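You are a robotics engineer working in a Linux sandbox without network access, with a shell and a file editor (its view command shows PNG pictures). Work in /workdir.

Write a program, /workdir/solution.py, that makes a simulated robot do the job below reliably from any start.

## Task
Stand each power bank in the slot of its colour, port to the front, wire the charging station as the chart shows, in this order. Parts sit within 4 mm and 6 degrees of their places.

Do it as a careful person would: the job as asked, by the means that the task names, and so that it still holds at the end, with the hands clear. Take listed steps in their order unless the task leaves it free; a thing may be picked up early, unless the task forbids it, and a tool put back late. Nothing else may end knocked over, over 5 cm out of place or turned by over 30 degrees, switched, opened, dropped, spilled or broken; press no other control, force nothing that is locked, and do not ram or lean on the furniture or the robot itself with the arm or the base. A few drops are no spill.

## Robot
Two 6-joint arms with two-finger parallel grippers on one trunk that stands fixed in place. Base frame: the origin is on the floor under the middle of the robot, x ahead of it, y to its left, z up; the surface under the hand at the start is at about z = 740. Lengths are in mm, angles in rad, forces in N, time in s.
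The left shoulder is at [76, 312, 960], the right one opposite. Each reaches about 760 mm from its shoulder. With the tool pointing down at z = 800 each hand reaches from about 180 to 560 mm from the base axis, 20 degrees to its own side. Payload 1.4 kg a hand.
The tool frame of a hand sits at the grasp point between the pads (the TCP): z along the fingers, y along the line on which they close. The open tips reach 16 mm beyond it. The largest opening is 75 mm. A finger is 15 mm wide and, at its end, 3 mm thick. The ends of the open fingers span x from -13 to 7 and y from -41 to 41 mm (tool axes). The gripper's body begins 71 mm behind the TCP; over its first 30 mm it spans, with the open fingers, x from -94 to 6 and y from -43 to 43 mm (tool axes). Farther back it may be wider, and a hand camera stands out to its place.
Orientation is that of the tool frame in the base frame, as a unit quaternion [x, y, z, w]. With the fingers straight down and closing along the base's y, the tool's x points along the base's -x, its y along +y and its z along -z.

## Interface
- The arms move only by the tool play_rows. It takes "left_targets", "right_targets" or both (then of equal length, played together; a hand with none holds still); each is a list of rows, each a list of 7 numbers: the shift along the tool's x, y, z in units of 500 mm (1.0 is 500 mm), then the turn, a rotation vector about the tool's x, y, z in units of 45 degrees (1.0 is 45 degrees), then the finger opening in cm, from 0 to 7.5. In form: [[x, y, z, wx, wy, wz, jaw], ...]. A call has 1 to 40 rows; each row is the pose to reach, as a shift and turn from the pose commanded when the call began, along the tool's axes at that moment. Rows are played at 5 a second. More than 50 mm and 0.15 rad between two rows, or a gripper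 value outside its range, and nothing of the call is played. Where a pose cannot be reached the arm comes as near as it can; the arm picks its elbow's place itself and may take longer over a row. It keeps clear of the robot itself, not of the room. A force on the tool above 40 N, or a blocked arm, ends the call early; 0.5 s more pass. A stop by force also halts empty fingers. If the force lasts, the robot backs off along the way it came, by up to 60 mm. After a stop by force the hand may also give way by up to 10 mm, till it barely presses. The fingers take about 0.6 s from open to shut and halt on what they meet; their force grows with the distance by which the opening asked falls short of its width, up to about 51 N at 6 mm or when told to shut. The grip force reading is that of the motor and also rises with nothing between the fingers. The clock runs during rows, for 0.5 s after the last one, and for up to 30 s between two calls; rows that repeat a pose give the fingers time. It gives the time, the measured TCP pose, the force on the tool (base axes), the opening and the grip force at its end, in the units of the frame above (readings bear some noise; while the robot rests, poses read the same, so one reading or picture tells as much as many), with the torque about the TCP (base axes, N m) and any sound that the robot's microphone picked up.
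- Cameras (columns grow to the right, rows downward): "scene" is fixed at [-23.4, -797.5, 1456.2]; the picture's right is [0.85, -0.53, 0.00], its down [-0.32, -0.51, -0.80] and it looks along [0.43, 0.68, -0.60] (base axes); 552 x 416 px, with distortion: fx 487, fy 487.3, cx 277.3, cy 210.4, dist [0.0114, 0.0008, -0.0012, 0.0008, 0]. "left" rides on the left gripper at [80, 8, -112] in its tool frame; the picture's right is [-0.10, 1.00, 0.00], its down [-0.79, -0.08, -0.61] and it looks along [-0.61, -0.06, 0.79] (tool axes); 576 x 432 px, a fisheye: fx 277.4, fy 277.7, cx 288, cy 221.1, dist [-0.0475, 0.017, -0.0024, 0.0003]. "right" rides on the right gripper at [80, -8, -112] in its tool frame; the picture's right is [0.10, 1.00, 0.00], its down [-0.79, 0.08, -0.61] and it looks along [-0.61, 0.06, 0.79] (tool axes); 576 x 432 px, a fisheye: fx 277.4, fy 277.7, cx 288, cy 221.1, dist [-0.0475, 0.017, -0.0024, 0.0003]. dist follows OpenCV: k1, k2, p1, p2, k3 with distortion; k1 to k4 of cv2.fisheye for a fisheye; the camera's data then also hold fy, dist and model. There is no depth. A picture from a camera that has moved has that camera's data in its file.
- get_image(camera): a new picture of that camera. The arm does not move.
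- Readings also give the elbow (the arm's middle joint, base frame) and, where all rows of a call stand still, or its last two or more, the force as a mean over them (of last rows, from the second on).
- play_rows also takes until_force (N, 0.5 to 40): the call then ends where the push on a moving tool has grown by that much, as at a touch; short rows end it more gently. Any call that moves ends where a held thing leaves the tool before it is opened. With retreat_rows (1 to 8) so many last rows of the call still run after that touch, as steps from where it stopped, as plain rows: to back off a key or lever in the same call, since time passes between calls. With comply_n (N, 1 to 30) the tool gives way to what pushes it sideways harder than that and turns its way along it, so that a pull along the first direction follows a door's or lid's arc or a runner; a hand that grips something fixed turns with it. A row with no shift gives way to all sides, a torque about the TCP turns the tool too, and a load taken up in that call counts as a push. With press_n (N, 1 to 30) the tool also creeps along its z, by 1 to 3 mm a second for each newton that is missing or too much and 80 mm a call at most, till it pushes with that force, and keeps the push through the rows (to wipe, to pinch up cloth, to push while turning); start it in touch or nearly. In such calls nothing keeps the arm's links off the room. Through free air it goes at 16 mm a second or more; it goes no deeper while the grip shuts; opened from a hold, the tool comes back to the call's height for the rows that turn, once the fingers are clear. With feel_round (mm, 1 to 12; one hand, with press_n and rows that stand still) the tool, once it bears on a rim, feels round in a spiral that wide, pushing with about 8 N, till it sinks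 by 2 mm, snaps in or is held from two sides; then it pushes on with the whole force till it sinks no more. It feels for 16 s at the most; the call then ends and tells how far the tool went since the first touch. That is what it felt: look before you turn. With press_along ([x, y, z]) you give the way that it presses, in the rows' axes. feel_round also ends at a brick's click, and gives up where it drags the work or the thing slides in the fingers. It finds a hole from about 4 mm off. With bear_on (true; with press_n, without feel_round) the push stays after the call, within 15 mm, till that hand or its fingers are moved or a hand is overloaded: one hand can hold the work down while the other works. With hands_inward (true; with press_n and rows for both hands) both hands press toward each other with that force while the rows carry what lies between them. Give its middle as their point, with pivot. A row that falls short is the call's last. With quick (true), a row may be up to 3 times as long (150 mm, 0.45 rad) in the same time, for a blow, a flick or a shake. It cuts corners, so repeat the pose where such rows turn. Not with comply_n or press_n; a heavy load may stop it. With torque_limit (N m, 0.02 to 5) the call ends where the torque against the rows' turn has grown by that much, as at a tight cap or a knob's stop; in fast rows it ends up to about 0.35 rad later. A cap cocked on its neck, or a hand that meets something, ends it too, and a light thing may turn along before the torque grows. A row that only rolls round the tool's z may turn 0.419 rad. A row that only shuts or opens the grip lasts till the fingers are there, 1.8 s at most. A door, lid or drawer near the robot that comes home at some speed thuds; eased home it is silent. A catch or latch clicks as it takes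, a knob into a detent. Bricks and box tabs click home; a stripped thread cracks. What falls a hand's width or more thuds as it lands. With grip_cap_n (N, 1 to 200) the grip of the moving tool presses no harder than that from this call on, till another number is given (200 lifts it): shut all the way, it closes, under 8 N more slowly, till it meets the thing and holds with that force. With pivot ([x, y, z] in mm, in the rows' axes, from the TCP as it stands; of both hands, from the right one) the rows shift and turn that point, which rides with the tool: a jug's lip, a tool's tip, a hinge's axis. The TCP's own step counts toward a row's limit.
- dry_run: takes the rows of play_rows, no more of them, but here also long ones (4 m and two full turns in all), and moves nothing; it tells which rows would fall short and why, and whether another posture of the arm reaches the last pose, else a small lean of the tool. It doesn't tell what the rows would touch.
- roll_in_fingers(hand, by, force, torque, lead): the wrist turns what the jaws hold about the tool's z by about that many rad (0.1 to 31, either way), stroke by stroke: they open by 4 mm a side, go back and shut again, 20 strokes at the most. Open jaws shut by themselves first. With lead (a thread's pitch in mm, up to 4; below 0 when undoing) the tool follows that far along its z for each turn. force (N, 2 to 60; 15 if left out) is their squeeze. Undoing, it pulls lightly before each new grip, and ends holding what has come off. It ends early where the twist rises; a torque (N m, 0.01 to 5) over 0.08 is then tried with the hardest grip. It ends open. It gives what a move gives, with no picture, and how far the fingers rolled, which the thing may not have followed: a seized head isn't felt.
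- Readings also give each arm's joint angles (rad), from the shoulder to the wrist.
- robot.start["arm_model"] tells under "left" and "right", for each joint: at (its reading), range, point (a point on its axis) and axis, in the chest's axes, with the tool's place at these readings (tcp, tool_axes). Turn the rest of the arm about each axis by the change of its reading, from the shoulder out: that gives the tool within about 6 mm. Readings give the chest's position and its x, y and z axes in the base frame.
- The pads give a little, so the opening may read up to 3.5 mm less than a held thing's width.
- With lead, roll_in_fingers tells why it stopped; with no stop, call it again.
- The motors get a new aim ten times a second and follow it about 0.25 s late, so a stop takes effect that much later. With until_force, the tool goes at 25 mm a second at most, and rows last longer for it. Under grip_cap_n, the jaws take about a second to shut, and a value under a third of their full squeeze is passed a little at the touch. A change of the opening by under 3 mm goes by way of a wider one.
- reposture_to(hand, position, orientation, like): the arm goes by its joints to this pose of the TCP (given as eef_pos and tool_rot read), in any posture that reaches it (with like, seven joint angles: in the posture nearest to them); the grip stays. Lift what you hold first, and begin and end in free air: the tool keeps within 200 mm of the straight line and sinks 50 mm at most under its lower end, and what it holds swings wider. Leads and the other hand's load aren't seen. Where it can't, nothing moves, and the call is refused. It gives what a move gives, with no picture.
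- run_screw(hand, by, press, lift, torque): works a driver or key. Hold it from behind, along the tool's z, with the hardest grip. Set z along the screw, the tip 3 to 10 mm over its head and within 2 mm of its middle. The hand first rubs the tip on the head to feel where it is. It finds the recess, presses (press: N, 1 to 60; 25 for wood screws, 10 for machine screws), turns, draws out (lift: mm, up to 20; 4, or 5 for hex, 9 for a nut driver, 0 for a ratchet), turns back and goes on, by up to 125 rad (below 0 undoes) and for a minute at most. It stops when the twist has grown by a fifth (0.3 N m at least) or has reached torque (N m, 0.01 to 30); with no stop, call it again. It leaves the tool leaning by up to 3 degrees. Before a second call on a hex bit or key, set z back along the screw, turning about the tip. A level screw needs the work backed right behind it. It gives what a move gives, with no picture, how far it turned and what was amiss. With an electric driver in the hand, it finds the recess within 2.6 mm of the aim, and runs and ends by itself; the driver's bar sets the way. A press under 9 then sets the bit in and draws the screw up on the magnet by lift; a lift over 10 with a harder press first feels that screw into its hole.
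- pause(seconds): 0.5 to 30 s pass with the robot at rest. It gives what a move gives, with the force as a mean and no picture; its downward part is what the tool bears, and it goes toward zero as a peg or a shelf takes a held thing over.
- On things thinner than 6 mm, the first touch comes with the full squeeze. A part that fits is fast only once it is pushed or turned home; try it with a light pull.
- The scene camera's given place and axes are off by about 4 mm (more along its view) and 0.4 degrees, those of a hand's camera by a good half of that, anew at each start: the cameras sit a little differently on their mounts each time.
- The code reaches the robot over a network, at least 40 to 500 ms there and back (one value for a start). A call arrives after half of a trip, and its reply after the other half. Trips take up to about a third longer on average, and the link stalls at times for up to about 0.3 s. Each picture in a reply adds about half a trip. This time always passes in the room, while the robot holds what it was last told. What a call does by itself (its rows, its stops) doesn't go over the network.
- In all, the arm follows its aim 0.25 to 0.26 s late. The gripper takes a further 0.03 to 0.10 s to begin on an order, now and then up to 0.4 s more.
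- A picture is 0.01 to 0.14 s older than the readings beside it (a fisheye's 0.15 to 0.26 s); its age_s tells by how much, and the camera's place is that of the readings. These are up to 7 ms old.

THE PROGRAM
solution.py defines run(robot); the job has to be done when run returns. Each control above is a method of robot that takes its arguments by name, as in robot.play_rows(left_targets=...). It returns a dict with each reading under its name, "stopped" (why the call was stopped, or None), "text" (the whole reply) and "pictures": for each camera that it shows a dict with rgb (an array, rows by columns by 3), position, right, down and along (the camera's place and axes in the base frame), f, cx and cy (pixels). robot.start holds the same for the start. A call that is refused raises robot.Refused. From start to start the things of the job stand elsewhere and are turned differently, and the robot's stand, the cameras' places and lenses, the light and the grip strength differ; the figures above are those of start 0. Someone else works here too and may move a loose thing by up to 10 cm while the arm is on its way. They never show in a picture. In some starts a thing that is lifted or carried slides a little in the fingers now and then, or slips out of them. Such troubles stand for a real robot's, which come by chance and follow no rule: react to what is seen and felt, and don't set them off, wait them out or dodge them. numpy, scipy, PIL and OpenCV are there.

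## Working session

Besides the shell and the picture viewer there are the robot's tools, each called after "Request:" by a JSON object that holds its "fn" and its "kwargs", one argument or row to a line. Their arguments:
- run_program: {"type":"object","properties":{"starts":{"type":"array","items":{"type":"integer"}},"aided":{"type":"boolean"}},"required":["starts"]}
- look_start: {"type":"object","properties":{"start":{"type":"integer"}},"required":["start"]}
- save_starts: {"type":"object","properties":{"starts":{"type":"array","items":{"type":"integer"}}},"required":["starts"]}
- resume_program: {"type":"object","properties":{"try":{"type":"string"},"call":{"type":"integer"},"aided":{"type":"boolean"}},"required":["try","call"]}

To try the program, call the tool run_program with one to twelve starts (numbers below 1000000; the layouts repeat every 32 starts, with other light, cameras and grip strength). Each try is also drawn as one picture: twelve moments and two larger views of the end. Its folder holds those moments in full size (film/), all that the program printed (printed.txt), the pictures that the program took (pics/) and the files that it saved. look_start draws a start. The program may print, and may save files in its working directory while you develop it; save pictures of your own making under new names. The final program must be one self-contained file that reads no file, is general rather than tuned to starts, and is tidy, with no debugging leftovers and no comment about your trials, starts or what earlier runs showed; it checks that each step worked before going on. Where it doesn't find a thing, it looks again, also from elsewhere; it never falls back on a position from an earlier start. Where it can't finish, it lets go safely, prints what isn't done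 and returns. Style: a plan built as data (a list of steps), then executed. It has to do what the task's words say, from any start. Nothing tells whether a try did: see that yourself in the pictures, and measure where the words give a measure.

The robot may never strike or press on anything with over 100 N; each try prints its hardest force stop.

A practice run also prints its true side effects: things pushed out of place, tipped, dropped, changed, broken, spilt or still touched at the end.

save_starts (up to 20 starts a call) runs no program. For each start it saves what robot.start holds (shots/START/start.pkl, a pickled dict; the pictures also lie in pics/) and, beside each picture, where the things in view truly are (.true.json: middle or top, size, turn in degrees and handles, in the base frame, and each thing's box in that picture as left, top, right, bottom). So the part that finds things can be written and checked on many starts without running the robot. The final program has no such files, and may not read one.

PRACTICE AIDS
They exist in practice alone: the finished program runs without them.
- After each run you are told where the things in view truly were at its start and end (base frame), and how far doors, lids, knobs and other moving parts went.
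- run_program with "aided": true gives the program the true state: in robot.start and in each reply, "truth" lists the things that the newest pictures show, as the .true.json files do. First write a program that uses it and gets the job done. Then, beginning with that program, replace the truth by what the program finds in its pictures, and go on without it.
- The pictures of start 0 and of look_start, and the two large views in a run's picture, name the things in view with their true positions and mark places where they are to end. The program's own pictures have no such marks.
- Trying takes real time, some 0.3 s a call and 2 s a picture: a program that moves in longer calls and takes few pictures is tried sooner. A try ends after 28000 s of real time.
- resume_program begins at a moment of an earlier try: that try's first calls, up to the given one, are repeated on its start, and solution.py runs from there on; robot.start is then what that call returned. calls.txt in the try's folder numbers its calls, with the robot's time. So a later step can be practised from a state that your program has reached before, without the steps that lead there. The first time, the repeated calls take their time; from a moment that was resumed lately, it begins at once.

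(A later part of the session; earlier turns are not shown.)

```bash
cd /workdir; cat src/70_ways.py src/80_job.py; cat build.sh; cat dev/rec.py dev/replay.py dev/snap.py dev/views.py dev/pv.py
```

```text
# ---------------------------------------------------------------- keeping clear, and ways to grip

ROBOT_BODY = np.array([[(-200, -430, 500), (163, 430, 915)], [(-60, 230, 900), (125, 370, 1080)],
                       [(-60, -370, 900), (125, -230, 1080)]], float)
PLUG_LEAN = 33 * DEG


class Room:
    """Boxes that the hand keeps clear of: a list of (pose, boxes in that frame)."""

    def __init__(self, groups):
        self.groups = [(inv(T), boxes.mean(1), (boxes[:, 1] - boxes[:, 0]) / 2) for T, boxes in groups]

    def clearance(self, T, balls):
        points, least = apply(T, balls[:, :3]), np.inf
        for into, middles, halves in self.groups:
            beyond = np.abs(apply(into, points)[:, None] - middles) - halves
            distance = np.linalg.norm(np.maximum(beyond, 0), axis=2) + np.minimum(beyond.max(2), 0)
            least = min(least, (distance.min(1) - balls[:, 3]).min())
        return least


def over_table(T, balls):
    return (apply(T, balls[:, :3])[:, 2] - balls[:, 3]).min() - TABLE


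def thing_balls(thing, T=np.eye(4)):
    """Points on a thing, in the frame that its pose T is given in."""
    points = np.concatenate([grid(*[np.linspace(a, b, 2 + int((b - a) / 15)) for a, b in box.T])
                             for box in thing.shape.boxes[:2]])
    return np.c_[apply(T, points), np.zeros(len(points))]


def lifted(T, height):
    return pose((0, 0, height)) @ T


def raised(hand, q, height):
    """The same posture with the wrist higher, and drawn in as far as that needs."""
    wrist = chain(hand, q)[0]
    out, up = np.hypot(*(wrist[3] - wrist[1])[:2]), wrist[3, 2] - wrist[1, 2] + height
    angles = bend(np.clip(out, 250, np.sqrt(500 ** 2 - up ** 2)), up)
    return np.clip(np.r_[q[0], angles, q[1:4].sum() - sum(angles), q[4:]], LOWEST, HIGHEST)


def swing(postures):
    """Joint angles from one posture to the next, gentle at the end."""
    path = []
    for a, b in zip(postures, postures[1:]):
        count = int(max(np.linalg.norm((b - a) * LEVERS) / 40, np.abs(b - a).max() / 0.12)) + 1
        path.extend(np.linspace(a, b, count + 1)[1:])
    before = path[-2] if len(path) > 1 else postures[0]
    return path[:-1] + [before + (path[-1] - before) * part for part in (0.6, 0.9, 1.0)]


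def viewpoint(target, yaw, lean, distance):
    """A pose of the tool from which its camera has a free view of the target."""
    axes = tool_axes(yaw, lean)
    return pose(target - axes @ (EYE + distance * np.array([-0.3, 0, 0.954])), axes)


def upright(thing):
    """A frame on the thing with x along it and z as near to up as may be, and its size in that frame."""
    turns = [thing.pose @ pose(axes=rx(k * np.pi / 2)) for k in range(4)]
    k = int(np.argmax([T[2, 2] for T in turns]))
    T, size = turns[k], thing.size[[0, 2, 1]] if k % 2 else thing.size
    if T[2, 2] > np.cos(9 * DEG) and T[2, 3] - TABLE - size[2] / 2 < 4:
        T = pose((*T[:2, 3], TABLE + size[2] / 2), rz(heading(T)))
    return T, size


@dataclass
class Grip:
    """A way to take a thing: the tool's pose in the thing's upright frame, and the opening beforehand."""
    tool: np.ndarray
    opening: float
    cost: float
    true: bool          # whether the thing can go to its place in this grip


def plug_grips(size):
    grips = []
    for back, skew, lean, roll, gap in grid([0, 1], [0, -15, 15, -30, 30], [33, 28, 40, 20, 0, -20, -35, 46],
                                            [0, -8, 8, -15, 15, -22, 22], [14, 8]):
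        axes = rx(roll * DEG) @ tool_axes((180 * back + skew) * DEG, lean * DEG)
        opening = gap + size[1] + size[0] * abs(np.sin(skew * DEG)) * 0.7
        low = 6 * abs(np.sin(lean * DEG)) + (size[1] / 2 + 3) * abs(np.sin(roll * DEG))
        true = not (back or skew or roll) and 27 < lean < 41
        tip = np.array([0.0, 0.0, low - size[2] / 2])
        cost = abs(skew) / 8 + (roll / 10) ** 2 + abs(lean - 33) / (10 if true else 60) + (14 - gap) / 4
        grips.append(Grip(pose(tip - axes @ FINGERTIP, axes), opening, cost, true))
    return sorted(grips, key=lambda grip: grip.cost)


def bank_grips(size):
    grips = []
    for back, lean, along, gap in grid([0, 1], [15, 0, 30, -15, 42], [0, -15, 15, -30, 30], [24, 16, 10]):
        axes = tool_axes(back * np.pi, lean * DEG)
        tip = np.array([along, 0.0, size[2] / 2 - 20])
        cost = abs(lean - 15) / 20 + (along / 15) ** 2 + (24 - gap) / 8
        grips.append(Grip(pose(tip - axes @ FINGERTIP, axes), size[1] + gap, cost, not back))
    return sorted(grips, key=lambda grip: grip.cost)


# ---------------------------------------------------------------- looking and moving about

PARKED = {"left": np.array([30, -5, 95, 90, 0, 0]) * DEG, "right": np.array([-30, -5, 95, 90, 0, 0]) * DEG}


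class Workplace:
    """The two arms, the station, and what is known of the loose things."""

    def __init__(self, robot):
        self.robot, self.bearings = robot, Bearings()
        self.arms = {hand: Arm(robot, hand, self.bearings) for hand in SHOULDERS}
        self.banks = {ink: Thing("bank", ink) for ink in SLOTS}
        self.leads = {ink: [Thing("large", ink), Thing("small", ink)] for ink in LEAST_INK}
        self.leads["dark"] = [Thing("round", "dark"), Thing("round", "dark")]
        self.station_known = False
        self.active = None

    @property
    def station(self):
        return self.bearings.station

    def things(self):
        return list(self.banks.values()) + [plug for lead in self.leads.values() for plug in lead]

    def room(self, *ignored):
        groups = [(np.eye(4), ROBOT_BODY)]
        if self.station_known:
            groups.append((self.station, np.r_[STATION.boxes, CHART]))
        held = [arm.held for arm in self.arms.values()]
        groups += [(thing.pose, thing.shape.boxes[:3]) for thing in self.things()
                   if thing.pose is not None and thing not in ignored and thing not in held
                   and (thing.is_bank or thing.placed)]
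        return Room(groups)

    # ---- moving

    def balls(self, arm, opening=None):
        balls = hand_balls(arm.jaw if opening is None else opening)
        return balls if arm.held is None else np.r_[balls, thing_balls(arm.held, arm.hold)]

    def use(self, arm):
        """Gets the other arm out of the way."""
        other, self.active = self.active, arm
        if other not in (None, arm):
            self.move(other, PARKED[other.hand])

    def move(self, arm, q, jaw=None, rest=3):
        """Takes the arm through free air to these joint angles, by the lowest way that is clear."""
        room, balls, start = self.room(), self.balls(arm, max(arm.jaw, jaw or 0)), arm.joints

        def gap(posture):
            T = arm.tool_at(posture)
            return min(room.clearance(T, balls), over_table(T, balls))

        ends = [(apply(arm.tool_at(end), FINGERTIP), gap(end) - 3) for end in (start, q)]

        def shortfall(posture):
            tip = apply(arm.tool_at(posture), FINGERTIP)
            wanted = min(30, *[least + 0.15 * np.linalg.norm(tip - place) for place, least in ends])
            return wanted - gap(posture)

        ways = [[start, q]] + [[start, raised(arm.hand, start, a), raised(arm.hand, q, b), q]
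                               for a, b in ((40, 40), (90, 90), (90, 20), (20, 90), (160, 160), (240, 240))]
        best, least = None, np.inf
        for way in ways:
            path = swing(way)
            worst = max(shortfall(posture) for posture in path)
            if worst < least:
                best, least = path, worst
            if worst <= 0:
                break
        if least > 20:
            raise Trouble(f"no clear way for the {arm.hand} arm")
        arm.follow(best, rest, jaw)

    def go(self, arm, T, **options):
        q = arm.joints_for(T)
        if q is None:
            raise Trouble(f"out of the {arm.hand} arm's reach")
        self.use(arm)
        self.move(arm, q, **options)

    # ---- looking

    def look(self, arm):
        """Takes a picture, and takes fresh bearings from the station if it shows."""
        picture = Picture(self.robot.get_image(camera=arm.hand)["pictures"][arm.hand])
        if arm.mount is None:
            self.find_fingers(arm, picture)
        for part in hand_parts(arm.opening):
            picture.cover(apply(inv(arm.mount), part), 1)
        view = View(picture, arm.camera)
        if not self.station_known:
            station = spot_station(view)
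            self.bearings.state[[0, 1, 3]] = *station[:2, 3], heading(station)
        view.station = self.sight_station(arm, view)
        view.camera = arm.camera
        return view

    def find_fingers(self, arm, picture):
        """Finds how the camera really sits on the hand."""
        given, shape = inv(picture.camera) @ arm.read_pose, finger_shape(arm.opening)
        fit = fit_shape(picture, shape, best_swing(picture, shape, given, 12), spread(2.5, 0.3),
                        (6, 4, 3, 2, 2), given)
        if fit.share < 0.7:
            raise Trouble(f"the {arm.hand} fingers don't show well")
        arm.mount = inv(fit.pose)

    def sight_station(self, arm, view):
        hidden = np.zeros(view.picture.clear.shape, bool)
        for thing in self.things():
            T = arm.tool @ arm.hold if thing is arm.held else thing.pose
            if T is not None and (thing.is_bank or thing.placed or thing is arm.held):
                hidden |= view.outline_of(T, thing.shape.boxes, 2)
        picture = view.picture.without(hidden)
        expected, doubt = inv(arm.camera) @ self.station, self.bearings.doubt(arm)
        unsure = np.sqrt(np.trace(doubt[:3, :3])) > 6
        for rough in (True,) if unsure else (False, True):
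            seen = best_swing(picture, STATION, expected, 35 if unsure else 15, (-4, -2, 0, 2, 4)) \
                if rough else expected
            fit = fit_shape(picture, STATION, seen, 9 * doubt + spread(2, 0.5),
                            (10, 8, 6, 4, 3, 2, 2) if unsure else (6, 4, 2, 2), expected)
            if fit.share > 0.55 and fit.found > (90 if unsure else 40):
                self.bearings.correct(arm, fit)
                self.station_known = True
                return True
        return False

    def hidden(self, view, wanted):
        """Where the station, or a thing other than those wanted, is in the picture."""
        hidden = view.outline_of(self.station, np.r_[STATION.boxes, CHART], 2)
        for thing in self.things():
            if thing.pose is not None and thing not in wanted and (thing.is_bank or thing.placed):
                hidden |= view.outline_of(thing.pose, thing.shape.boxes[:3], 2)
        return hidden

    def spot(self, view, thing):
        """Looks for a loose thing in the view and notes where it is."""
        if thing.is_bank:
            fit = spot_bank(view, thing, self.hidden(view, [thing]))
        else:
            fits = [fit for kind, fit in spot_plugs(view, thing.ink, self.hidden(view, [thing]))
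                    if kind == thing.kind]
            if thing.pose is not None:
                fits.sort(key=lambda fit: np.linalg.norm(fit.pose[:3, 3] - thing.pose[:3, 3]) > 20)
            fit = fits[0] if fits else None
        if fit is not None:
            thing.pose = fit.pose
        return fit is not None


#!/bin/bash
# build.sh            -> final solution.py
# build.sh dev [x.py] -> with recorder (and an experiment that replaces run)
cd /workdir
if [ "$1" = dev ]; then shift; cat src/*.py "$@" dev/rec.py > solution.py; else cat src/*.py > solution.py; fi
python3 -m py_compile solution.py && rm -rf __pycache__


# ======== DEV recorder
import pickle as _pk, time as _tm, traceback as _tb, os as _os
np.set_printoptions(precision=2,suppress=True,linewidth=170)
class _Rec:
    def __init__(s,robot):
        s._r=robot; s.start=robot.start; s.Refused=robot.Refused; s.n=0; s.f=open('rec.pkl','wb'); s._w(('start',{},robot.start))
    def _w(s,x):
        n,k,r=x
        if isinstance(r,dict) and r.get('pictures'):
            r=dict(r); r['pictures']={c:{**p,'rgb':cv2.imencode('.png',np.asarray(p['rgb']))[1]} for c,p in r['pictures'].items()}
        _pk.dump((n,k,r),s.f); s.f.flush()
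    def __getattr__(s,name):
        def call(**k):
            s.n+=1
            try: r=getattr(s._r,name)(**k)
            except s.Refused as e:
                s._w((name,k,'refused: '+str(e))); print('REFUSED',name,e); raise
            s._w((name,k,r))
            if r.get('stopped'): print('STOPPED',s.n,r['stopped'])
            if 'short' in r.get('text','') and name!='dry_run': print('SHORT',s.n,r['text'][:300])
            return r
        return call
_run=run
def run(robot):
    t=_tm.process_time()
    try: _run(_Rec(robot))
    except Exception: print(_tb.format_exc())
    print('cpu',round(_tm.process_time()-t))
def show(T): return 'None' if T is None else f'{T[:3,3].round(1)} h{heading(T)/DEG:.1f} p{-np.arcsin(T[2,0])/DEG:.1f} r{np.arctan2(T[2,1],T[2,2])/DEG:.1f}'
def restore(robot,cls=None):
    d=_pk.load(open('/workdir/v/snap.pkl','rb')); robot.start={**d['last'],**robot.start}; w=(cls or Workplace)(robot); T=w.things()
    w.bearings.state,w.bearings.covariance=d['b']; w.station_known=True; w.active=w.arms.get(d['active'])
    for t,x in zip(T,d['things']): t.__dict__.update(x)
    for h,x in d['arms'].items(): w.arms[h].__dict__.update(x); w.arms[h].held=None if x['held'] is None else T[x['held']]
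    return w
def sound(r): return [l for l in r['text'].split('\n') if not l.startswith(('left_','right_','chest','time','left joints','right joints'))]
def truth(robot,cam,name,near=None):
    r=robot.get_image(camera=cam); T=r.get('truth') or []
    T=T['things'] if isinstance(T,dict) and 'things' in T else T
    return [(t['centre'],t.get('yaw'),t.get('tilt')) for t in T if name in t['name'] and (near is None or np.linalg.norm(np.array(t['centre'])-near)<60)]
# replays a recorded run through a program file:  from replay import *; g=prog(path); r=Replay('9'); g['_run'](r)
from pv import *
class Done(BaseException): pass
class Replay:
    class Refused(Exception): pass
    def __init__(s,a,stop=None,check=True): s.R=recs(a); s.start=dec(s.R[0][2]); s.n=0; s.stop=stop; s.check=check
    def __getattr__(s,name):
        def call(**k):
            s.n+=1
            if s.n>=len(s.R) or (s.stop and s.n>s.stop): raise Done
            n,k0,r=s.R[s.n]
            if n!=name: print('DIVERGED at',s.n,n,name); raise Done
            if isinstance(r,str): raise s.Refused(r)
            return dec(r)
        return call
def prog(path):
    import types
    m=types.ModuleType('sol'); sys.modules['sol']=m; exec(compile(open(path).read(),path,'exec'),m.__dict__); return m
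# snap.py RUN N : state of the program just before call N+1 -> v/snap.pkl
from replay import *
import io,contextlib
def snapshot(a,n):
    m=prog(rdir(a)+'/solution.py'); ws=[]; oi=m.Workplace.__init__
    def init(s,*a): oi(s,*a); ws.append(s)
    m.Workplace.__init__=init; r=Replay(a,n)
    try:
        with contextlib.redirect_stdout(io.StringIO()): m._run(r)
    except Done: pass
    w=ws[0]; T=w.things(); ix=lambda t:None if t is None else T.index(t)
    return dict(b=(w.bearings.state,w.bearings.covariance),active=w.active and w.active.hand,
      arms={h:{**{k:v for k,v in a.__dict__.items() if k in('aim','jaw','trail','mount','hold')},'held':ix(a.held)} for h,a in w.arms.items()},
      things=[{k:v for k,v in t.__dict__.items() if k not in('shape',)} for t in T],last=[x[2] for x in r.R[:n+1] if isinstance(x[2],dict) and 'left_eef_pos' in x[2]][-1])
if __name__=='__main__': pickle.dump(snapshot(sys.argv[1],int(sys.argv[2])),open('/workdir/v/snap.pkl','wb'))
from replay import *
import io,contextlib
def views(a,snap=None):
    """replay and collect (call number, View, arm-tool, station, opening)"""
    m=prog(rdir(a)+'/solution.py'); r=Replay(a); out=[]; ol=m.Workplace.look
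    def look(s,arm,*a,**k):
        v=ol(s,arm,*a,**k); v.n=r.n; v.tool=arm.tool; v.W=s.station; v.opening=arm.opening; v.hold=arm.hold; v.hand=arm.hand; out.append(v); return v
    m.Workplace.look=look
    try:
        with contextlib.redirect_stdout(io.StringIO()): m._run(r)
    except Done: pass
    return {v.n:v for v in out}
# pv.py RUNDIR-prefix out cols zoom x0 y0 x1 y1 n n n...   (n = picture index in rec.pkl by call number)
import sys,glob,pickle,cv2,numpy as np
sys.path.insert(0,'/workdir')
from mont import mont
def rdir(a):
    a=str(a).split('_'); return glob.glob(f'/workdir/runs/{int(a[0]):03d}_start'+(a[1] if len(a)>1 else '*'))[0]
def recs(a):
    f=open(rdir(a)+'/rec.pkl','rb'); out=[]
    while True:
        try: out.append(pickle.load(f))
        except Exception: return out
def dec(r):
    if isinstance(r,dict) and r.get('pictures'):
        r=dict(r); r['pictures']={c:{**p,'rgb':cv2.imdecode(p['rgb'],1)} for c,p in r['pictures'].items()}
    return r
if __name__=='__main__':
    R=recs(sys.argv[1]); cols=int(sys.argv[2]); k=float(sys.argv[3]); x0,y0,x1,y1=map(int,sys.argv[4].split(',')) if ',' in sys.argv[4] else (0,0,576,432); ims=[]
    idx=[]
    for a in sys.argv[5:]:
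        if '-' in a: lo,hi=map(int,a.split('-')); idx+=[i for i in range(lo,min(hi+1,len(R))) if R[i][0]=='get_image']
        else: idx.append(int(a))
    for i in idx:
        for c,p in dec(R[i][2])['pictures'].items():
            im=p['rgb'][...,::-1]; im=im[y0:y1,x0:x1]; im=cv2.resize(im if c=='scene' else im[::-1,::-1],None,fx=k,fy=k,interpolation=cv2.INTER_CUBIC if k>=1 else cv2.INTER_AREA)
            cv2.putText(im,f'{i} {c[0]}',(2,15),0,.5,(0,255,255)); ims.append(im)
    mont(ims,cols,'/workdir/v/a.png')
```

```bash
cd /workdir; cat dev/x1.py dev/x2.py; cat runs/009_start0/printed.txt | cut -c1-220 | head -120
```

```text
def show(T): return f'{T[:3,3].round(1)} h{heading(T)/DEG:.1f} p{-np.arcsin(T[2,0])/DEG:.1f} r{np.arctan2(T[2,1],T[2,2])/DEG:.1f}'
def survey(w):
    for hand,s in(('right',-1),('left',1)):
        arm=w.arms[hand]; arm.take_aim(joints_of(hand,pose((300,s*400,1020),tool_axes(0,0))))
    for hand,s in(('right',-1),('left',1)):
        arm=w.arms[hand]
        for tg,yaw,lean,d in(((30,s*40),-s*15,25,350),((20,s*150),-s*60,25,330),((20,s*230),s*10,10,320)):
            W=w.station if w.station_known else pose((480,20,TABLE))
            w.go(arm,viewpoint(apply(W,[*tg,0]),yaw*DEG,lean*DEG,d)); v=w.look(arm)
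            print(hand,v.station,show(w.station),w.bearings.joint_offsets(hand)/DEG,np.sqrt(np.diag(w.bearings.doubt(arm)))*[1,1,1,57,57,57],'trail',(arm.aim-arm.joints)/DEG)
            for t in w.things():
                if w.spot(v,t): print('   ',t,show(t.pose))
def run(robot):
    w=Workplace(robot); survey(w)
    arm=w.arms['left']; plug=w.leads['red'][0]
    if plug.pose is None:
        w.go(arm,viewpoint(np.array([340,250,740.]),-60*DEG,10*DEG,300)); w.spot(w.look(arm),plug)
    F,size=upright(plug); g=plug_grips(size)[0]
    w.go(arm,lifted(F@g.tool,45),jaw=g.opening); print('miss',arm.miss(lifted(F@g.tool,45)))
    v=w.look(arm); print(v.station,w.spot(v,plug),show(plug.pose)); F,size=upright(plug); G=F@g.tool
    op=arm.play
    def play(*a,**k):
        op(*a,**k); print('   ',robot.n,'miss',arm.miss(G),'trail',(arm.aim-arm.joints)/DEG,'F',arm.reply['left_contact_force'],arm.opening,arm.reply['left_grip_force'])
    arm.play=play
    arm.slide(lifted(G,12),8); arm.settle(lifted(G,12),1)
    v=w.look(arm); print(v.station,w.spot(v,plug),show(plug.pose)); F,size=upright(plug); G=F@g.tool
    arm.slide(lifted(G,-2),4,free=False); w.look(arm)
    arm.grip(0,2); w.look(arm); arm.held=plug; arm.hold=inv(arm.tool)@F
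    def inhand(v):
        f=v.fit(plug.shape,arm.tool@arm.hold,spread((3,.5,2),(1,4,1)),(5,3,2,2)); print('inhand',round(f.share,2),round(f.found),offset(arm.tool@arm.hold,f.pose)*[1,1,1,57,57,57]); return inv(arm.tool)@f.pose
    arm.slide(lifted(G,50),10); inhand(w.look(arm)); robot.get_image(camera='scene')
    port=lambda d:w.station@pose((-13-8-d,76,32))
    G=port(50)@inv(arm.hold); w.go(arm,G); v=w.look(arm); print(v.station); arm.hold=inhand(v)
    for d in(20,8,3):
        G=port(d)@inv(arm.hold); arm.slide(G,5); arm.settle(G,.4); v=w.look(arm); print(d,v.station,'err',offset(port(d),arm.tool@arm.hold)*[1,1,1,57,57,57]); inhand(v)
    for d in(1,-1,-3,-5,-7,-9,-12):
        G=port(d)@inv(arm.hold); arm.slide(G,2,free=False); print(d,'err',offset(port(0),arm.tool@arm.hold)*[1,1,1,57,57,57],arm.reply['text'][-100:] if 'sound' in arm.reply['text'] else '')
    w.look(arm); robot.get_image(camera='scene'); print(arm.reply['text'])
def run(robot):
    w=restore(robot); arm=w.arms['left']; plug=arm.held; port=w.station@pose((0,76,32))
    def rep(tag,t=True): print(tag,offset(port@pose((-21,0,0)),arm.tool_at(arm.motors)@arm.hold)*[1,1,1,57,57,57],arm.reply['left_contact_force'],sound(arm.reply),t and truth(robot,'left','plug',port[:3,3]))
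    rep('start')
    def aim(F,side=0,up=0): return arm.joints+arm.leaning(port[:3,:3]@[F,side,up],port[:3,3])
    def push(F,side=0,up=0,rest=2): arm.play(np.linspace(arm.aim,aim(F,side,up),3)[1:],rest)
    push(0); rep(0)
    for F in(14,18,22,26):
        try: arm.play([aim(F),aim(F),aim(0)],2)
        except Trouble as e: print(e)
        rep(F)
        v=w.look(arm); rep('look',False); f=v.fit(plug.shape,arm.tool@arm.hold,spread((3,.5,2),(1,4,1)),(5,3,2,2)); print('   inhand',offset(arm.tool@arm.hold,f.pose)*[1,1,1,57,57,57],'port',offset(port@pose((-21,0,0)),f.pose)*[1,1,1,57,57,57])
    for F in(-3,-5,0):
        push(F); rep(F)
    arm.grip(26,2); rep('open'); arm.held=None
    arm.slide(pose((-15,0,30))@arm.tool,6); w.look(arm)
    for yaw,lean,d in((0,10,215),(-50,10,220)):
        w.go(arm,viewpoint(port[:3,3],yaw*DEG,lean*DEG,d),jaw=75); w.look(arm)
solution.py:953: RuntimeWarning: invalid value encountered in sqrt
  angles = bend(np.clip(out, 250, np.sqrt(500 ** 2 - up ** 2)), up)
right True [456.  -38.6 740. ] h0.1 p-0.0 r0.0 [ 0.27 -0.45 -0.13  0.42 -0.59  0.35] [0.41 0.21 0.39 0.1  0.3  0.1 ] trail [ 0.54  1.5   0.59 -1.14 -0.96 -0.87]
    green bank [456.4 431.3 767.9] h1.9 p0.2 r-0.1
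    blue bank [498.9 291.  768.8] h-3.3 p-0.2 r-0.3
    red large plug [294.6 195.  743.8] h-116.1 p-1.9 r0.1
    red small plug [329.8 175.7 744.9] h-114.7 p-2.5 r0.4
    blue small plug [645.5 270.6 745.2] h-77.5 p-3.5 r-0.1
    black round plug [ 583.3 -424.3  746.3] h115.3 p-1.4 r-0.4
    black round plug [ 583.3 -424.3  746.3] h115.3 p-1.4 r-0.4
right True [452.8 -39.6 740. ] h0.4 p-0.0 r0.0 [ 0.21 -0.89  0.14  0.8   0.05  0.63] [0.78 0.63 1.01 0.21 0.44 0.17] trail [-0.73 -1.96  1.09  0.93  1.21  1.13]
    blue bank [524.4 251.2 767.3] h75.8 p0.1 r0.1
    red large plug [290.9 185.9 744.2] h-107.3 p-2.1 r0.3
    red small plug [327.1 166.7 745.7] h-107.8 p-2.5 r0.2
    green large plug [ 298.5 -269.1  744.3] h67.6 p-0.4 r-0.1
    green small plug [ 261.6 -254.4  743.9] h69.6 p2.3 r-0.1
    blue large plug [601.2 254.1 745. ] h-111.3 p-2.8 r0.2
    yellow large plug [ 512.4 -364.6  743.2] h84.3 p0.9 r0.4
right True [452.2 -39.6 739.9] h0.4 p-0.0 r0.0 [ 0.05 -0.94  0.04  0.74  0.23  0.45] [0.37 0.32 0.52 0.13 0.26 0.09] trail [ 0.52  1.49 -1.4   0.95 -0.76 -1.01]
    blue small plug [637.1 268.9 744.6] h-77.6 p-3.7 r-0.3
    yellow large plug [ 511.8 -365.6  744.3] h87.2 p-1.2 r0.2
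    yellow small plug [ 471.3 -363.   744.7] h87.1 p-1.7 r0.1
    black round plug [ 547.  -442.7  744.3] h113.0 p-0.4 r-0.4
    black round plug [ 547.  -442.7  744.3] h113.0 p-0.4 r-0.4
SHORT 9 time: 21.4
left_eef_pos: [300.0, 401.9, 1019.8]
left_tool_rot: [0.005, 1.0, 0.009, 0.007]
left_contact_force: [-3.5, -2.0, -2.5]
left_wrist_torque: [0.05, -0.09, -0.04]
left_opening: 75.1
left_grip_force: 0.0
left_joint angles: [-0.337, 0.105, 0.0, 1.555, 1.463, 1.583, -0.347]
left_elbow: [105.1, 31
left True [453.9 -42.2 740. ] h0.2 p-0.0 r0.0 [-0.7  -0.88  0.42 -0.28 -0.13 -1.81] [0.45 0.22 0.41 0.12 0.34 0.11] trail [-0.63  1.27  0.44 -1.45  1.18  0.71]
    red bank [493.  345.5 767.9] h16.5 p-0.1 r0.0
    blue bank [496.4 287.3 768.4] h-3.3 p-0.1 r-0.3
    green large plug [ 298.7 -269.9  743.2] h66.1 p0.3 r0.1
    green small plug [ 261.3 -254.7  743.5] h66.6 p0.2 r0.0
    blue small plug [643.3 267.3 744.6] h-70.4 p-2.0 r-0.1
left True [454.6 -42.2 739.9] h-0.1 p-0.0 r0.0 [-0.1  -0.87 -0.02  0.08 -1.28 -2.33] [0.58 0.52 0.77 0.17 0.42 0.13] trail [ 0.51 -1.91  1.11  1.3  -1.22 -0.74]
    blue bank [504.9 285.7 767.2] h176.3 p-0.1 r0.6
    red large plug [294.3 190.6 744.4] h-115.2 p0.2 r0.1
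    red small plug [330.1 173.7 745. ] h-115.1 p0.7 r-0.4
    green large plug [ 297.2 -269.3  744.9] h70.1 p-2.3 r0.2
    green small plug [ 259.8 -255.6  744.8] h69.2 p-2.6 r0.0
    blue small plug [643.4 263.9 744.1] h-65.7 p1.3 r-0.2
    black round plug [ 606.3 -301.1  745.4] h85.3 p-6.6 r0.2
    black round plug [ 606.3 -301.1  745.4] h85.3 p-6.6 r0.2
left True [455.8 -42.5 739.9] h-0.4 p-0.0 r0.0 [ 0.13 -0.9  -0.2  -0.03 -1.52 -2.69] [0.42 0.22 0.63 0.16 0.25 0.1 ] trail [-0.52  1.46 -1.37  1.22  1.37  0.67]
    red bank [498.9 344.3 768.2] h15.4 p-0.1 r-0.3
    green bank [460.8 427.2 767.8] h-0.7 p-0.1 r-0.1
    blue bank [502.5 286.6 767.9] h-4.2 p-0.2 r-0.2
    red large plug [338.4 183.2 745. ] h-115.0 p-0.9 r90.1
    blue large plug [610.9 248.3 744. ] h-65.6 p1.4 r-0.2
    blue small plug [646.8 263.4 745.3] h-70.2 p-2.0 r-0.4
    black round plug [ 610.5 -297.   745.3] h85.0 p-5.6 r0.2
    black round plug [ 610.5 -297.   745.3] h85.0 p-5.6 r0.2
miss [ 0.85 -0.72  1.62]
True True [294.1 189.4 743.1] h-115.1 p-1.2 r0.1
    18 miss [  1.55   0.99 -13.22] trail [-0.24 -1.35  0.62 -1.42 -1.19  0.72] F [3.7, 1.3, -2.5] 22.9 0.1
    19 miss [  0.37   0.64 -11.81] trail [ 0.59  1.17 -1.11 -1.3  -1.27  0.24] F [-2.9, 1.1, 1.3] 22.9 0.0
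True True [295.4 188.7 743.6] h-115.8 p-0.6 r-0.1
    21 miss [ 2.17 -0.49 -4.19] trail [ 0.07  2.03 -0.51 -3.7  -0.76 -1.23] F [-4.5, 1.2, 10.4] 22.5 0.1
    23 miss [-0.98  0.81 -3.66] trail [-0.07  1.99 -0.53 -2.88 -0.38 -0.66] F [-3.0, 1.6, 7.6] 14.8 51.1
    25 miss [ -2.44  -0.09 -51.45] trail [-0.49 -1.53 -0.9   1.19  1.03 -0.59] F [-0.7, 0.1, -2.3] 14.8 50.7
inhand 0.74 11 [-0.49  0.18 -0.47  0.01 -2.63 -0.13]
    28 miss [ 2.47  2.93 -1.42] trail [ 0.07  1.47  0.75 -1.55  1.07  0.55] F [0.7, 0.1, 2.3] 14.8 51.0
True
inhand 0.84 12 [-0.42  0.34 -0.86  0.06 -0.94 -0.22]
    30 miss [ 0.59  0.83 -0.1 ] trail [ 0.51  1.48 -1.19  1.48 -1.07 -0.52] F [-3.6, 3.1, 1.3] 14.8 51.3
    31 miss [1.02 0.41 0.97] trail [ 0.58  1.26 -0.87  1.04  1.14  0.61] F [-4.0, 3.9, 0.6] 14.8 51.1
    32 miss [ 0.51 -0.47  0.73] trail [ 0.63 -1.63  1.03 -1.86  1.03  0.61] F [1.6, -2.0, -1.1] 14.8 51.2
    33 miss [ 0.35 -0.67  0.95] trail [ 0.67 -1.84  1.27 -2.21 -1.14  0.49] F [2.1, -3.3, -1.0] 14.8 50.5
    34 miss [ 1.09 -1.55  2.97] trail [ 0.66 -1.92  0.46 -1.22 -1.22  0.61] F [3.1, -3.7, -2.6] 14.8 51.5
    35 miss [ 2.82 -0.68  2.19] trail [ 0.03 -1.84 -1.54  1.53 -1.21  0.55] F [-0.8, 0.6, -3.0] 14.8 51.0
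    36 miss [-1.08  1.1  -1.53] trail [ 0.44  1.2  -1.28  1.42 -1.28  0.47] F [-2.9, 2.5, 0.3] 14.8 51.1
20 True err [ 0.53 -3.18  2.32 -0.28 -0.29 -0.33]
inhand 0.86 13 [ 0.29  0.07 -0.31 -0.09  0.45 -0.01]
    38 miss [ 1.37  1.93 -0.07] trail [ 0.71  1.41 -1.28  1.58 -1.09 -0.6 ] F [-4.6, 2.6, 0.3] 14.8 50.5
    39 miss [-0.82 -0.06 -0.81] trail [ 0.62  1.34 -0.84  1.09  0.95 -0.61] F [-3.8, 2.5, 1.4] 14.8 50.6
    40 miss [-1.07 -0.18 -0.74] trail [-0.2  -1.65  1.1  -1.81  1.04 -0.59] F [1.3, -1.9, -0.9] 14.8 50.8
    41 miss [ 1.04 -0.62  2.13] trail [-0.13 -1.74  0.62 -1.22  0.92 -0.6 ] F [2.1, -3.6, -0.3] 14.8 50.9
    42 miss [ 0.56 -3.02  2.01] trail [ 0.22 -1.81 -1.15  1.1  -0.97 -0.46] F [-0.3, -0.4, -3.1] 14.8 51.1
    43 miss [-1.04  0.31 -0.54] trail [-0.17 -1.91 -0.78  0.86 -0.92 -0.54] F [-1.9, -0.2, -2.0] 14.8 51.1
    44 miss [-1.08  0.57 -0.83] trail [-0.24 -1.9   0.74 -1.12  0.95 -0.49] F [2.0, -1.9, -1.5] 14.8 51.2
8 True err [ 1.52  0.24  1.16 -0.09 -0.17  0.04]
inhand 0.77 11 [ 0.27  0.08 -0.06 -0.08 -0.74 -0.02]
    46 miss [ 0.35  1.19 -1.32] trail [ 0.59  1.5  -0.86  0.87 -1.35 -0.98] F [-4.5, 3.2, -0.2] 14.8 51.1
    47 miss [0.78 0.67 0.57] trail [ 0.68  1.42  0.67 -1.08 -1.22 -0.72] F [-1.8, 0.5, 1.3] 14.8 51.3
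    48 miss [-0.08 -0.62  0.95] trail [ 0.54 -1.7   0.69 -1.03  1.07  0.8 ] F [1.8, -3.2, -0.8] 14.8 50.4
    49 miss [0.61 0.1  0.9 ] trail [-0.15 -1.73  0.54  0.98  1.3   0.82] F [0.9, -0.8, -1.8] 14.8 50.8
    50 miss [ 0.68 -0.02  0.76] trail [-0.16 -1.72 -0.96  1.18  1.44  0.71] F [-0.2, -0.3, -2.5] 14.8 50.8
    51 miss [ 0.36 -0.27  0.48] trail [-0.22 -1.69 -1.13  1.33  1.62  0.76] F [0.7, 1.1, -2.8] 14.8 51.5
    52 miss [-1.42  0.22 -1.34] trail [-0.12  1.19 -0.9   1.28  1.11  0.75] F [-3.0, 4.2, 1.2] 14.8 50.7
3 True err [ 1.79  0.63  1.41  0.25 -0.45  0.25]
inhand 0.82 12 [ 0.38  0.09 -0.39 -0.05  1.   -0.03]
    54 miss [ 0.11 -1.12 -1.47] trail [ 0.56  1.77 -1.25  1.27 -1.47  0.49] F [-2.6, 2.5, 1.0] 14.8 51.0
1 err [-1.12  1.11  1.47  0.   -0.28  0.35] 
    55 miss [ 0.76 -1.43  0.66] trail [ 0.37  1.52 -1.23  1.28 -0.86 -0.54] F [-4.5, 3.7, 1.4] 14.8 51.1
-1 err [ 0.23  1.43 -0.65 -0.08  0.23 -0.05] 
    56 miss [ 1.78 -0.4  -0.01] trail [ 0.4   1.59 -1.12  0.99  1.24 -0.57] F [-3.2, 2.2, 1.0] 14.8 50.7
-3 err [ 1.22  0.38  0.02 -0.01  0.26 -0.09] 
    57 miss [ 2.79 -1.35  0.36] trail [ 0.57  1.59 -1.11  0.47  1.22 -0.61] F [-5.4, 3.7, 1.3] 14.8 51.4
-5 err [ 2.2   1.33 -0.35  0.21  0.5  -0.06] 
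    58 miss [ 4.24 -1.26  0.33] trail [ 0.74  1.77 -1.44 -1.6   1.26 -0.75] F [-5.6, 2.2, 2.2] 14.8 51.1
-7 err [ 2.75  1.22 -0.33  0.26  0.46 -0.09] 
    59 miss [ 4.87 -1.15  0.78] trail [ 0.88  1.69 -1.41 -1.67  1.13 -0.6 ] F [-7.6, 3.1, 2.7] 14.8 50.5
-9 err [ 4.12  1.1  -0.78  0.59  0.46 -0.39] 
    60 miss [ 8.11 -0.67  0.5 ] trail [ 1.13  1.84 -1.37 -2.43 -1.19 -0.6 ] F [-8.8, 4.0, 4.6] 14.8 51.1
-12 err [ 3.88  0.59 -0.49  0.82  0.95 -0.57] 
time: 103.8
left_eef_pos: [435.4, 31.1, 787.7]
left_tool_rot: [-0.026, 0.96, 0.001, 0.28]
left_contact_force: [-8.8, 4.0, 4.6]
left_mean force: [-7.81, 4.67, 3.93]
left_wrist_torque: [-0.03, -0.14, 0.08]
left_opening: 14.8
left_grip_force: 51.1
left_joint angles: [0.695, 0.672, 0.0, 1.768, 0.257, 1.936, 0.667]
left_elbow: [201.9, 182.1, 1167.0]
```

View /workdir/start0/pics/000_scene.png

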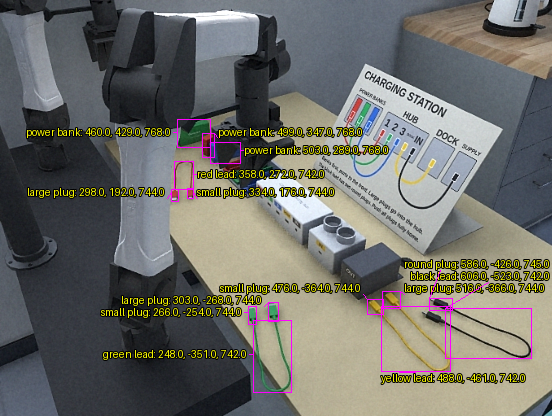

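```bash
cd /workdir; cat dev/lay.py; cat dev/far.py; ls v; cat shots/0/pics/*scene*.true.json | head -60
```

```text
from ba import *
import pickle,json,glob
ims=[];ch=[]
for s in range(32):
    st=pickle.load(open(f'/workdir/shots/{s}/start.pkl','rb')); ch.append(st['chest position'])
    th={}
    for f in glob.glob(f'/workdir/shots/{s}/pics/*.true.json'):
        for t in json.load(open(f))['things']: th[(t['name'],tuple(t['centre']))]=t
    k=.36; im=np.full((int(720*k),int(1400*k),3),255,np.uint8)
    def px(p): p=np.array(p)[...,:2]; return np.stack([(700-p[...,1])*k,(900-p[...,0])*k],-1).astype(np.int32)
    cv2.line(im,px([231,700]),px([231,-700]),(0,0,0))
    for t in th.values():
        n=t['name']
        if 'corners' in t: cv2.polylines(im,[px(t['corners'])],True,{'r':(0,0,255),'g':(0,160,0),'b':(255,0,0) if 'blue' in n else (0,0,0),'y':(0,200,220)}[n[0]])
        elif 'bank' in n:
            T=pose(t['centre'],rz((t['yaw']+90)*DEG)); cv2.polylines(im,[px(apply(T,[[50,11,0],[-50,11,0],[-50,-11,0],[50,-11,0]]))],True,(160,0,160)); cv2.circle(im,px(apply(T,[-50,0,0])),2,(0,0,0),-1)
        elif 'plug' in n:
            T=pose(t['centre'],rz((t['yaw']+90)*DEG)); cv2.line(im,px(apply(T,[-20,0,0])),px(apply(T,[22,0,0])),(90,90,90),4 if 'large' in n else 2)
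    import cal
    P=Picture(st['pictures']['scene']); W,sc=cal.find_station(P,P.camera)
    for b in list(cal.S.boxes)+[np.array([[205,-275,0],[260,145,0]])]: cv2.polylines(im,[px(apply(W,[[b[i][0],b[j][1],0] for i,j in((0,0),(0,1),(1,1),(1,0))]))],True,(150,150,150))
    cv2.putText(im,str(s),(2,15),0,.5,(0,0,0)); cv2.rectangle(im,(0,0),im.shape[1::-1],(0,0,0)); ims.append(im)
print(np.ptp(ch,0)); print(st.keys()); print({k:v for k,v in st['pictures']['left'].items() if k!='rgb'})
mont(ims,4,'/workdir/v/a.png')
from ba import *
import json,glob,xlib
def ok(h,p,R):
    q=xlib.ik(h,p,R)
    return q is not None and abs(q[3])<1.5 and abs(q[4])<1.5 and abs(q[5])<2.0 and q[2]>.42
for s in range(32):
    th={}
    for f in glob.glob(f'/workdir/shots/{s}/pics/*.true.json'):
        for t in json.load(open(f))['things']: th[(t['name'],tuple(t['centre']))]=t
    out=f'{s:2d}'
    for n,h in(('blue lead','left'),('black lead','right')):
        t=[t for t in th.values() if t['name']==n][0]; c=np.array(t['corners']); c=c[np.argsort(-c[:,2])]
        ends=c[:2,:2]; bot=c[2:,:2].mean(0); d=unit(ends[1]-ends[0])[::-1]*[1,-1]; d*=np.sign(d@(ends.mean(0)-bot))
        P=ends+d*23; B=xlib.BASE[h][:2]; r=np.hypot(*(P-B).T); p=P[r.argmin()]; hd=np.arctan2(d[1],d[0]); az=np.arctan2(*(p-B)[::-1])
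        res=[]
        for mis in(0,20,40):
            best=99
            for roll in range(0,60,5):
                if any(ok(h,np.r_[p,740]-R@[3,0,15],R) for f in(0,180) for m in{-mis,mis} for sg in(-1,1) for l in range(-35,46,10) for R in[xlib.tool(hd/DEG+f+m,l,sg*roll)]): best=roll;break
            res.append(best)
        out+=f' | {n[:5]} p{p.round()} r {r.min():.0f} rel {wrap(hd-az)/DEG:4.0f} U r {np.hypot(*(bot-B)):.0f} roll {res}'.ljust(72)
    print(out)
a.png
b.png
ba.pkl
fits.pkl
snap.pkl
{"time_s": 0.0, "things": [{"name": "power bank", "centre": [499.0, 347.0, 768.0], "size": [22.0, 100.0, 56.0], "yaw": -74.0, "tilt": 0, "foot_top_z": [740.0, 796.0], "box": [202, 133, 214, 157]}, {"name": "power bank", "centre": [460.0, 429.0, 768.0], "size": [22.0, 100.0, 56.0], "yaw": 89.0, "tilt": 0, "foot_top_z": [740.0, 796.0], "box": [177, 119, 210, 147]}, {"name": "power bank", "centre": [503.0, 289.0, 768.0], "size": [22.0, 100.0, 56.0], "yaw": -94.0, "tilt": 0, "foot_top_z": [740.0, 796.0], "box": [210, 142, 240, 163]}, {"name": "red lead", "centre": [358.0, 272.0, 742.0], "corners": [[342.0, 193.0, 744.0], [400.0, 325.0, 742.0], [373.0, 333.0, 742.0], [306.0, 211.0, 744.0]], "top_z": 744.0, "box": [174, 161, 193, 189]}, {"name": "large plug", "centre": [298.0, 192.0, 744.0], "size": [16.0, 9.0, 44.0], "yaw": 155.0, "tilt": 90, "foot_top_z": [740.0, 749.0], "box": [171, 189, 178, 201]}, {"name": "small plug", "centre": [334.0, 176.0, 744.0], "size": [13.0, 9.0, 42.0], "yaw": 155.0, "tilt": 90, "foot_top_z": [740.0, 749.0], "box": [187, 188, 193, 198]}, {"name": "green lead", "centre": [248.0, -351.0, 742.0], "corners": [[241.0, -414.0, 742.0], [296.0, -286.0, 744.0], [259.0, -271.0, 744.0], [212.0, -404.0, 741.0]], "top_z": 744.0, "box": [253, 320, 291, 392]}, {"name":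 "large plug", "centre": [303.0, -268.0, 744.0], "size": [16.0, 9.0, 44.0], "yaw": -22.0, "tilt": 90, "foot_top_z": [740.0, 749.0], "box": [268, 302, 278, 321]}, {"name": "small plug", "centre": [266.0, -254.0, 744.0], "size": [13.0, 9.0, 42.0], "yaw": -22.0, "tilt": 90, "foot_top_z": [740.0, 749.0], "box": [248, 306, 256, 324]}, {"name": "blue lead", "centre": [591.0, 350.0, 742.0], "corners": [[603.0, 270.0, 744.0], [640.0, 286.0, 744.0], [581.0, 416.0, 742.0], [553.0, 403.0, 742.0]], "top_z": 744.0}, {"name": "large plug", "centre": [610.0, 252.0, 744.0], "size": [16.0, 9.0, 44.0], "yaw": -157.0, "tilt": 90, "foot_top_z": [740.0, 749.0]}, {"name": "yellow lead", "centre": [488.0, -461.0, 742.0], "corners": [[501.0, -524.0, 742.0], [514.0, -386.0, 744.0], [475.0, -382.0, 744.0], [469.0, -524.0, 742.0]], "top_z": 744.0, "box": [381, 306, 450, 371]}, {"name": "large plug", "centre": [516.0, -366.0, 744.0], "size": [16.0, 9.0, 44.0], "yaw": -5.0, "tilt": 90, "foot_top_z": [740.0, 749.0], "box": [382, 291, 400, 308]}, {"name": "small plug", "centre": [476.0, -364.0, 744.0], "size": [13.0, 9.0, 42.0], "yaw": -5.0, "tilt": 90, "foot_top_z": [740.0, 749.0], "box": [367, 299, 383, 314]}, {"name": "black lead", "centre": [606.0, -523.0, 742.0], "corners": [[619.0, -586.0, 742.0], [647.0, -573.0, 742.0], [594.0, -444.0, 745.0], [557.0, -460.0, 745.0]], "top_z": 745.0, "box": [445, 308, 531, 358]}, {"name": "round plug", "centre": [586.0, -426.0, 745.0], "size": [11.0, 11.0, 45.0], "yaw": 23.0, "tilt": 90, "foot_top_z": [740.0, 751.0], "box": [429, 298, 452, 310]}]}
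```

```bash
cd /workdir/dev; python3 lay.py 2>&1 | tail -5; python3 -c "
import cv2
im=cv2.imread('/workdir/v/a.png'); print(im.shape); h=im.shape[0]//2
cv2.imwrite('/workdir/v/lay1.png',im[:h]); cv2.imwrite('/workdir/v/lay2.png',im[h:])"
```

```text
[0.4 0.5 0.4]
dict_keys(['stopped', 'text', 'time', 'left_eef_pos', 'left_tool_rot', 'left_contact_force', 'left_wrist_torque', 'left_opening', 'left_grip_force', 'left_joint angles', 'left_elbow', 'right_eef_pos', 'right_tool_rot', 'right_contact_force', 'right_wrist_torque', 'right_opening', 'right_grip_force', 'right_joint angles', 'right_elbow', 'chest position', 'chest axes', 'pictures', 'arm_model'])
{'position': array([ 237.3,  242.6, 1091.2]), 'right': array([ 0.11,  0.99, -0.03]), 'down': array([ 0.78, -0.07,  0.62]), 'along': array([ 0.62, -0.09, -0.78]), 'f': 277.4, 'cx': 288.0, 'cy': 221.1, 'fy': 277.7, 'dist': array([-0.05,  0.02, -0.  ,  0.  ]), 'model': 'fisheye', 'age_s': 0.236}
(2072, 2016, 3)
```

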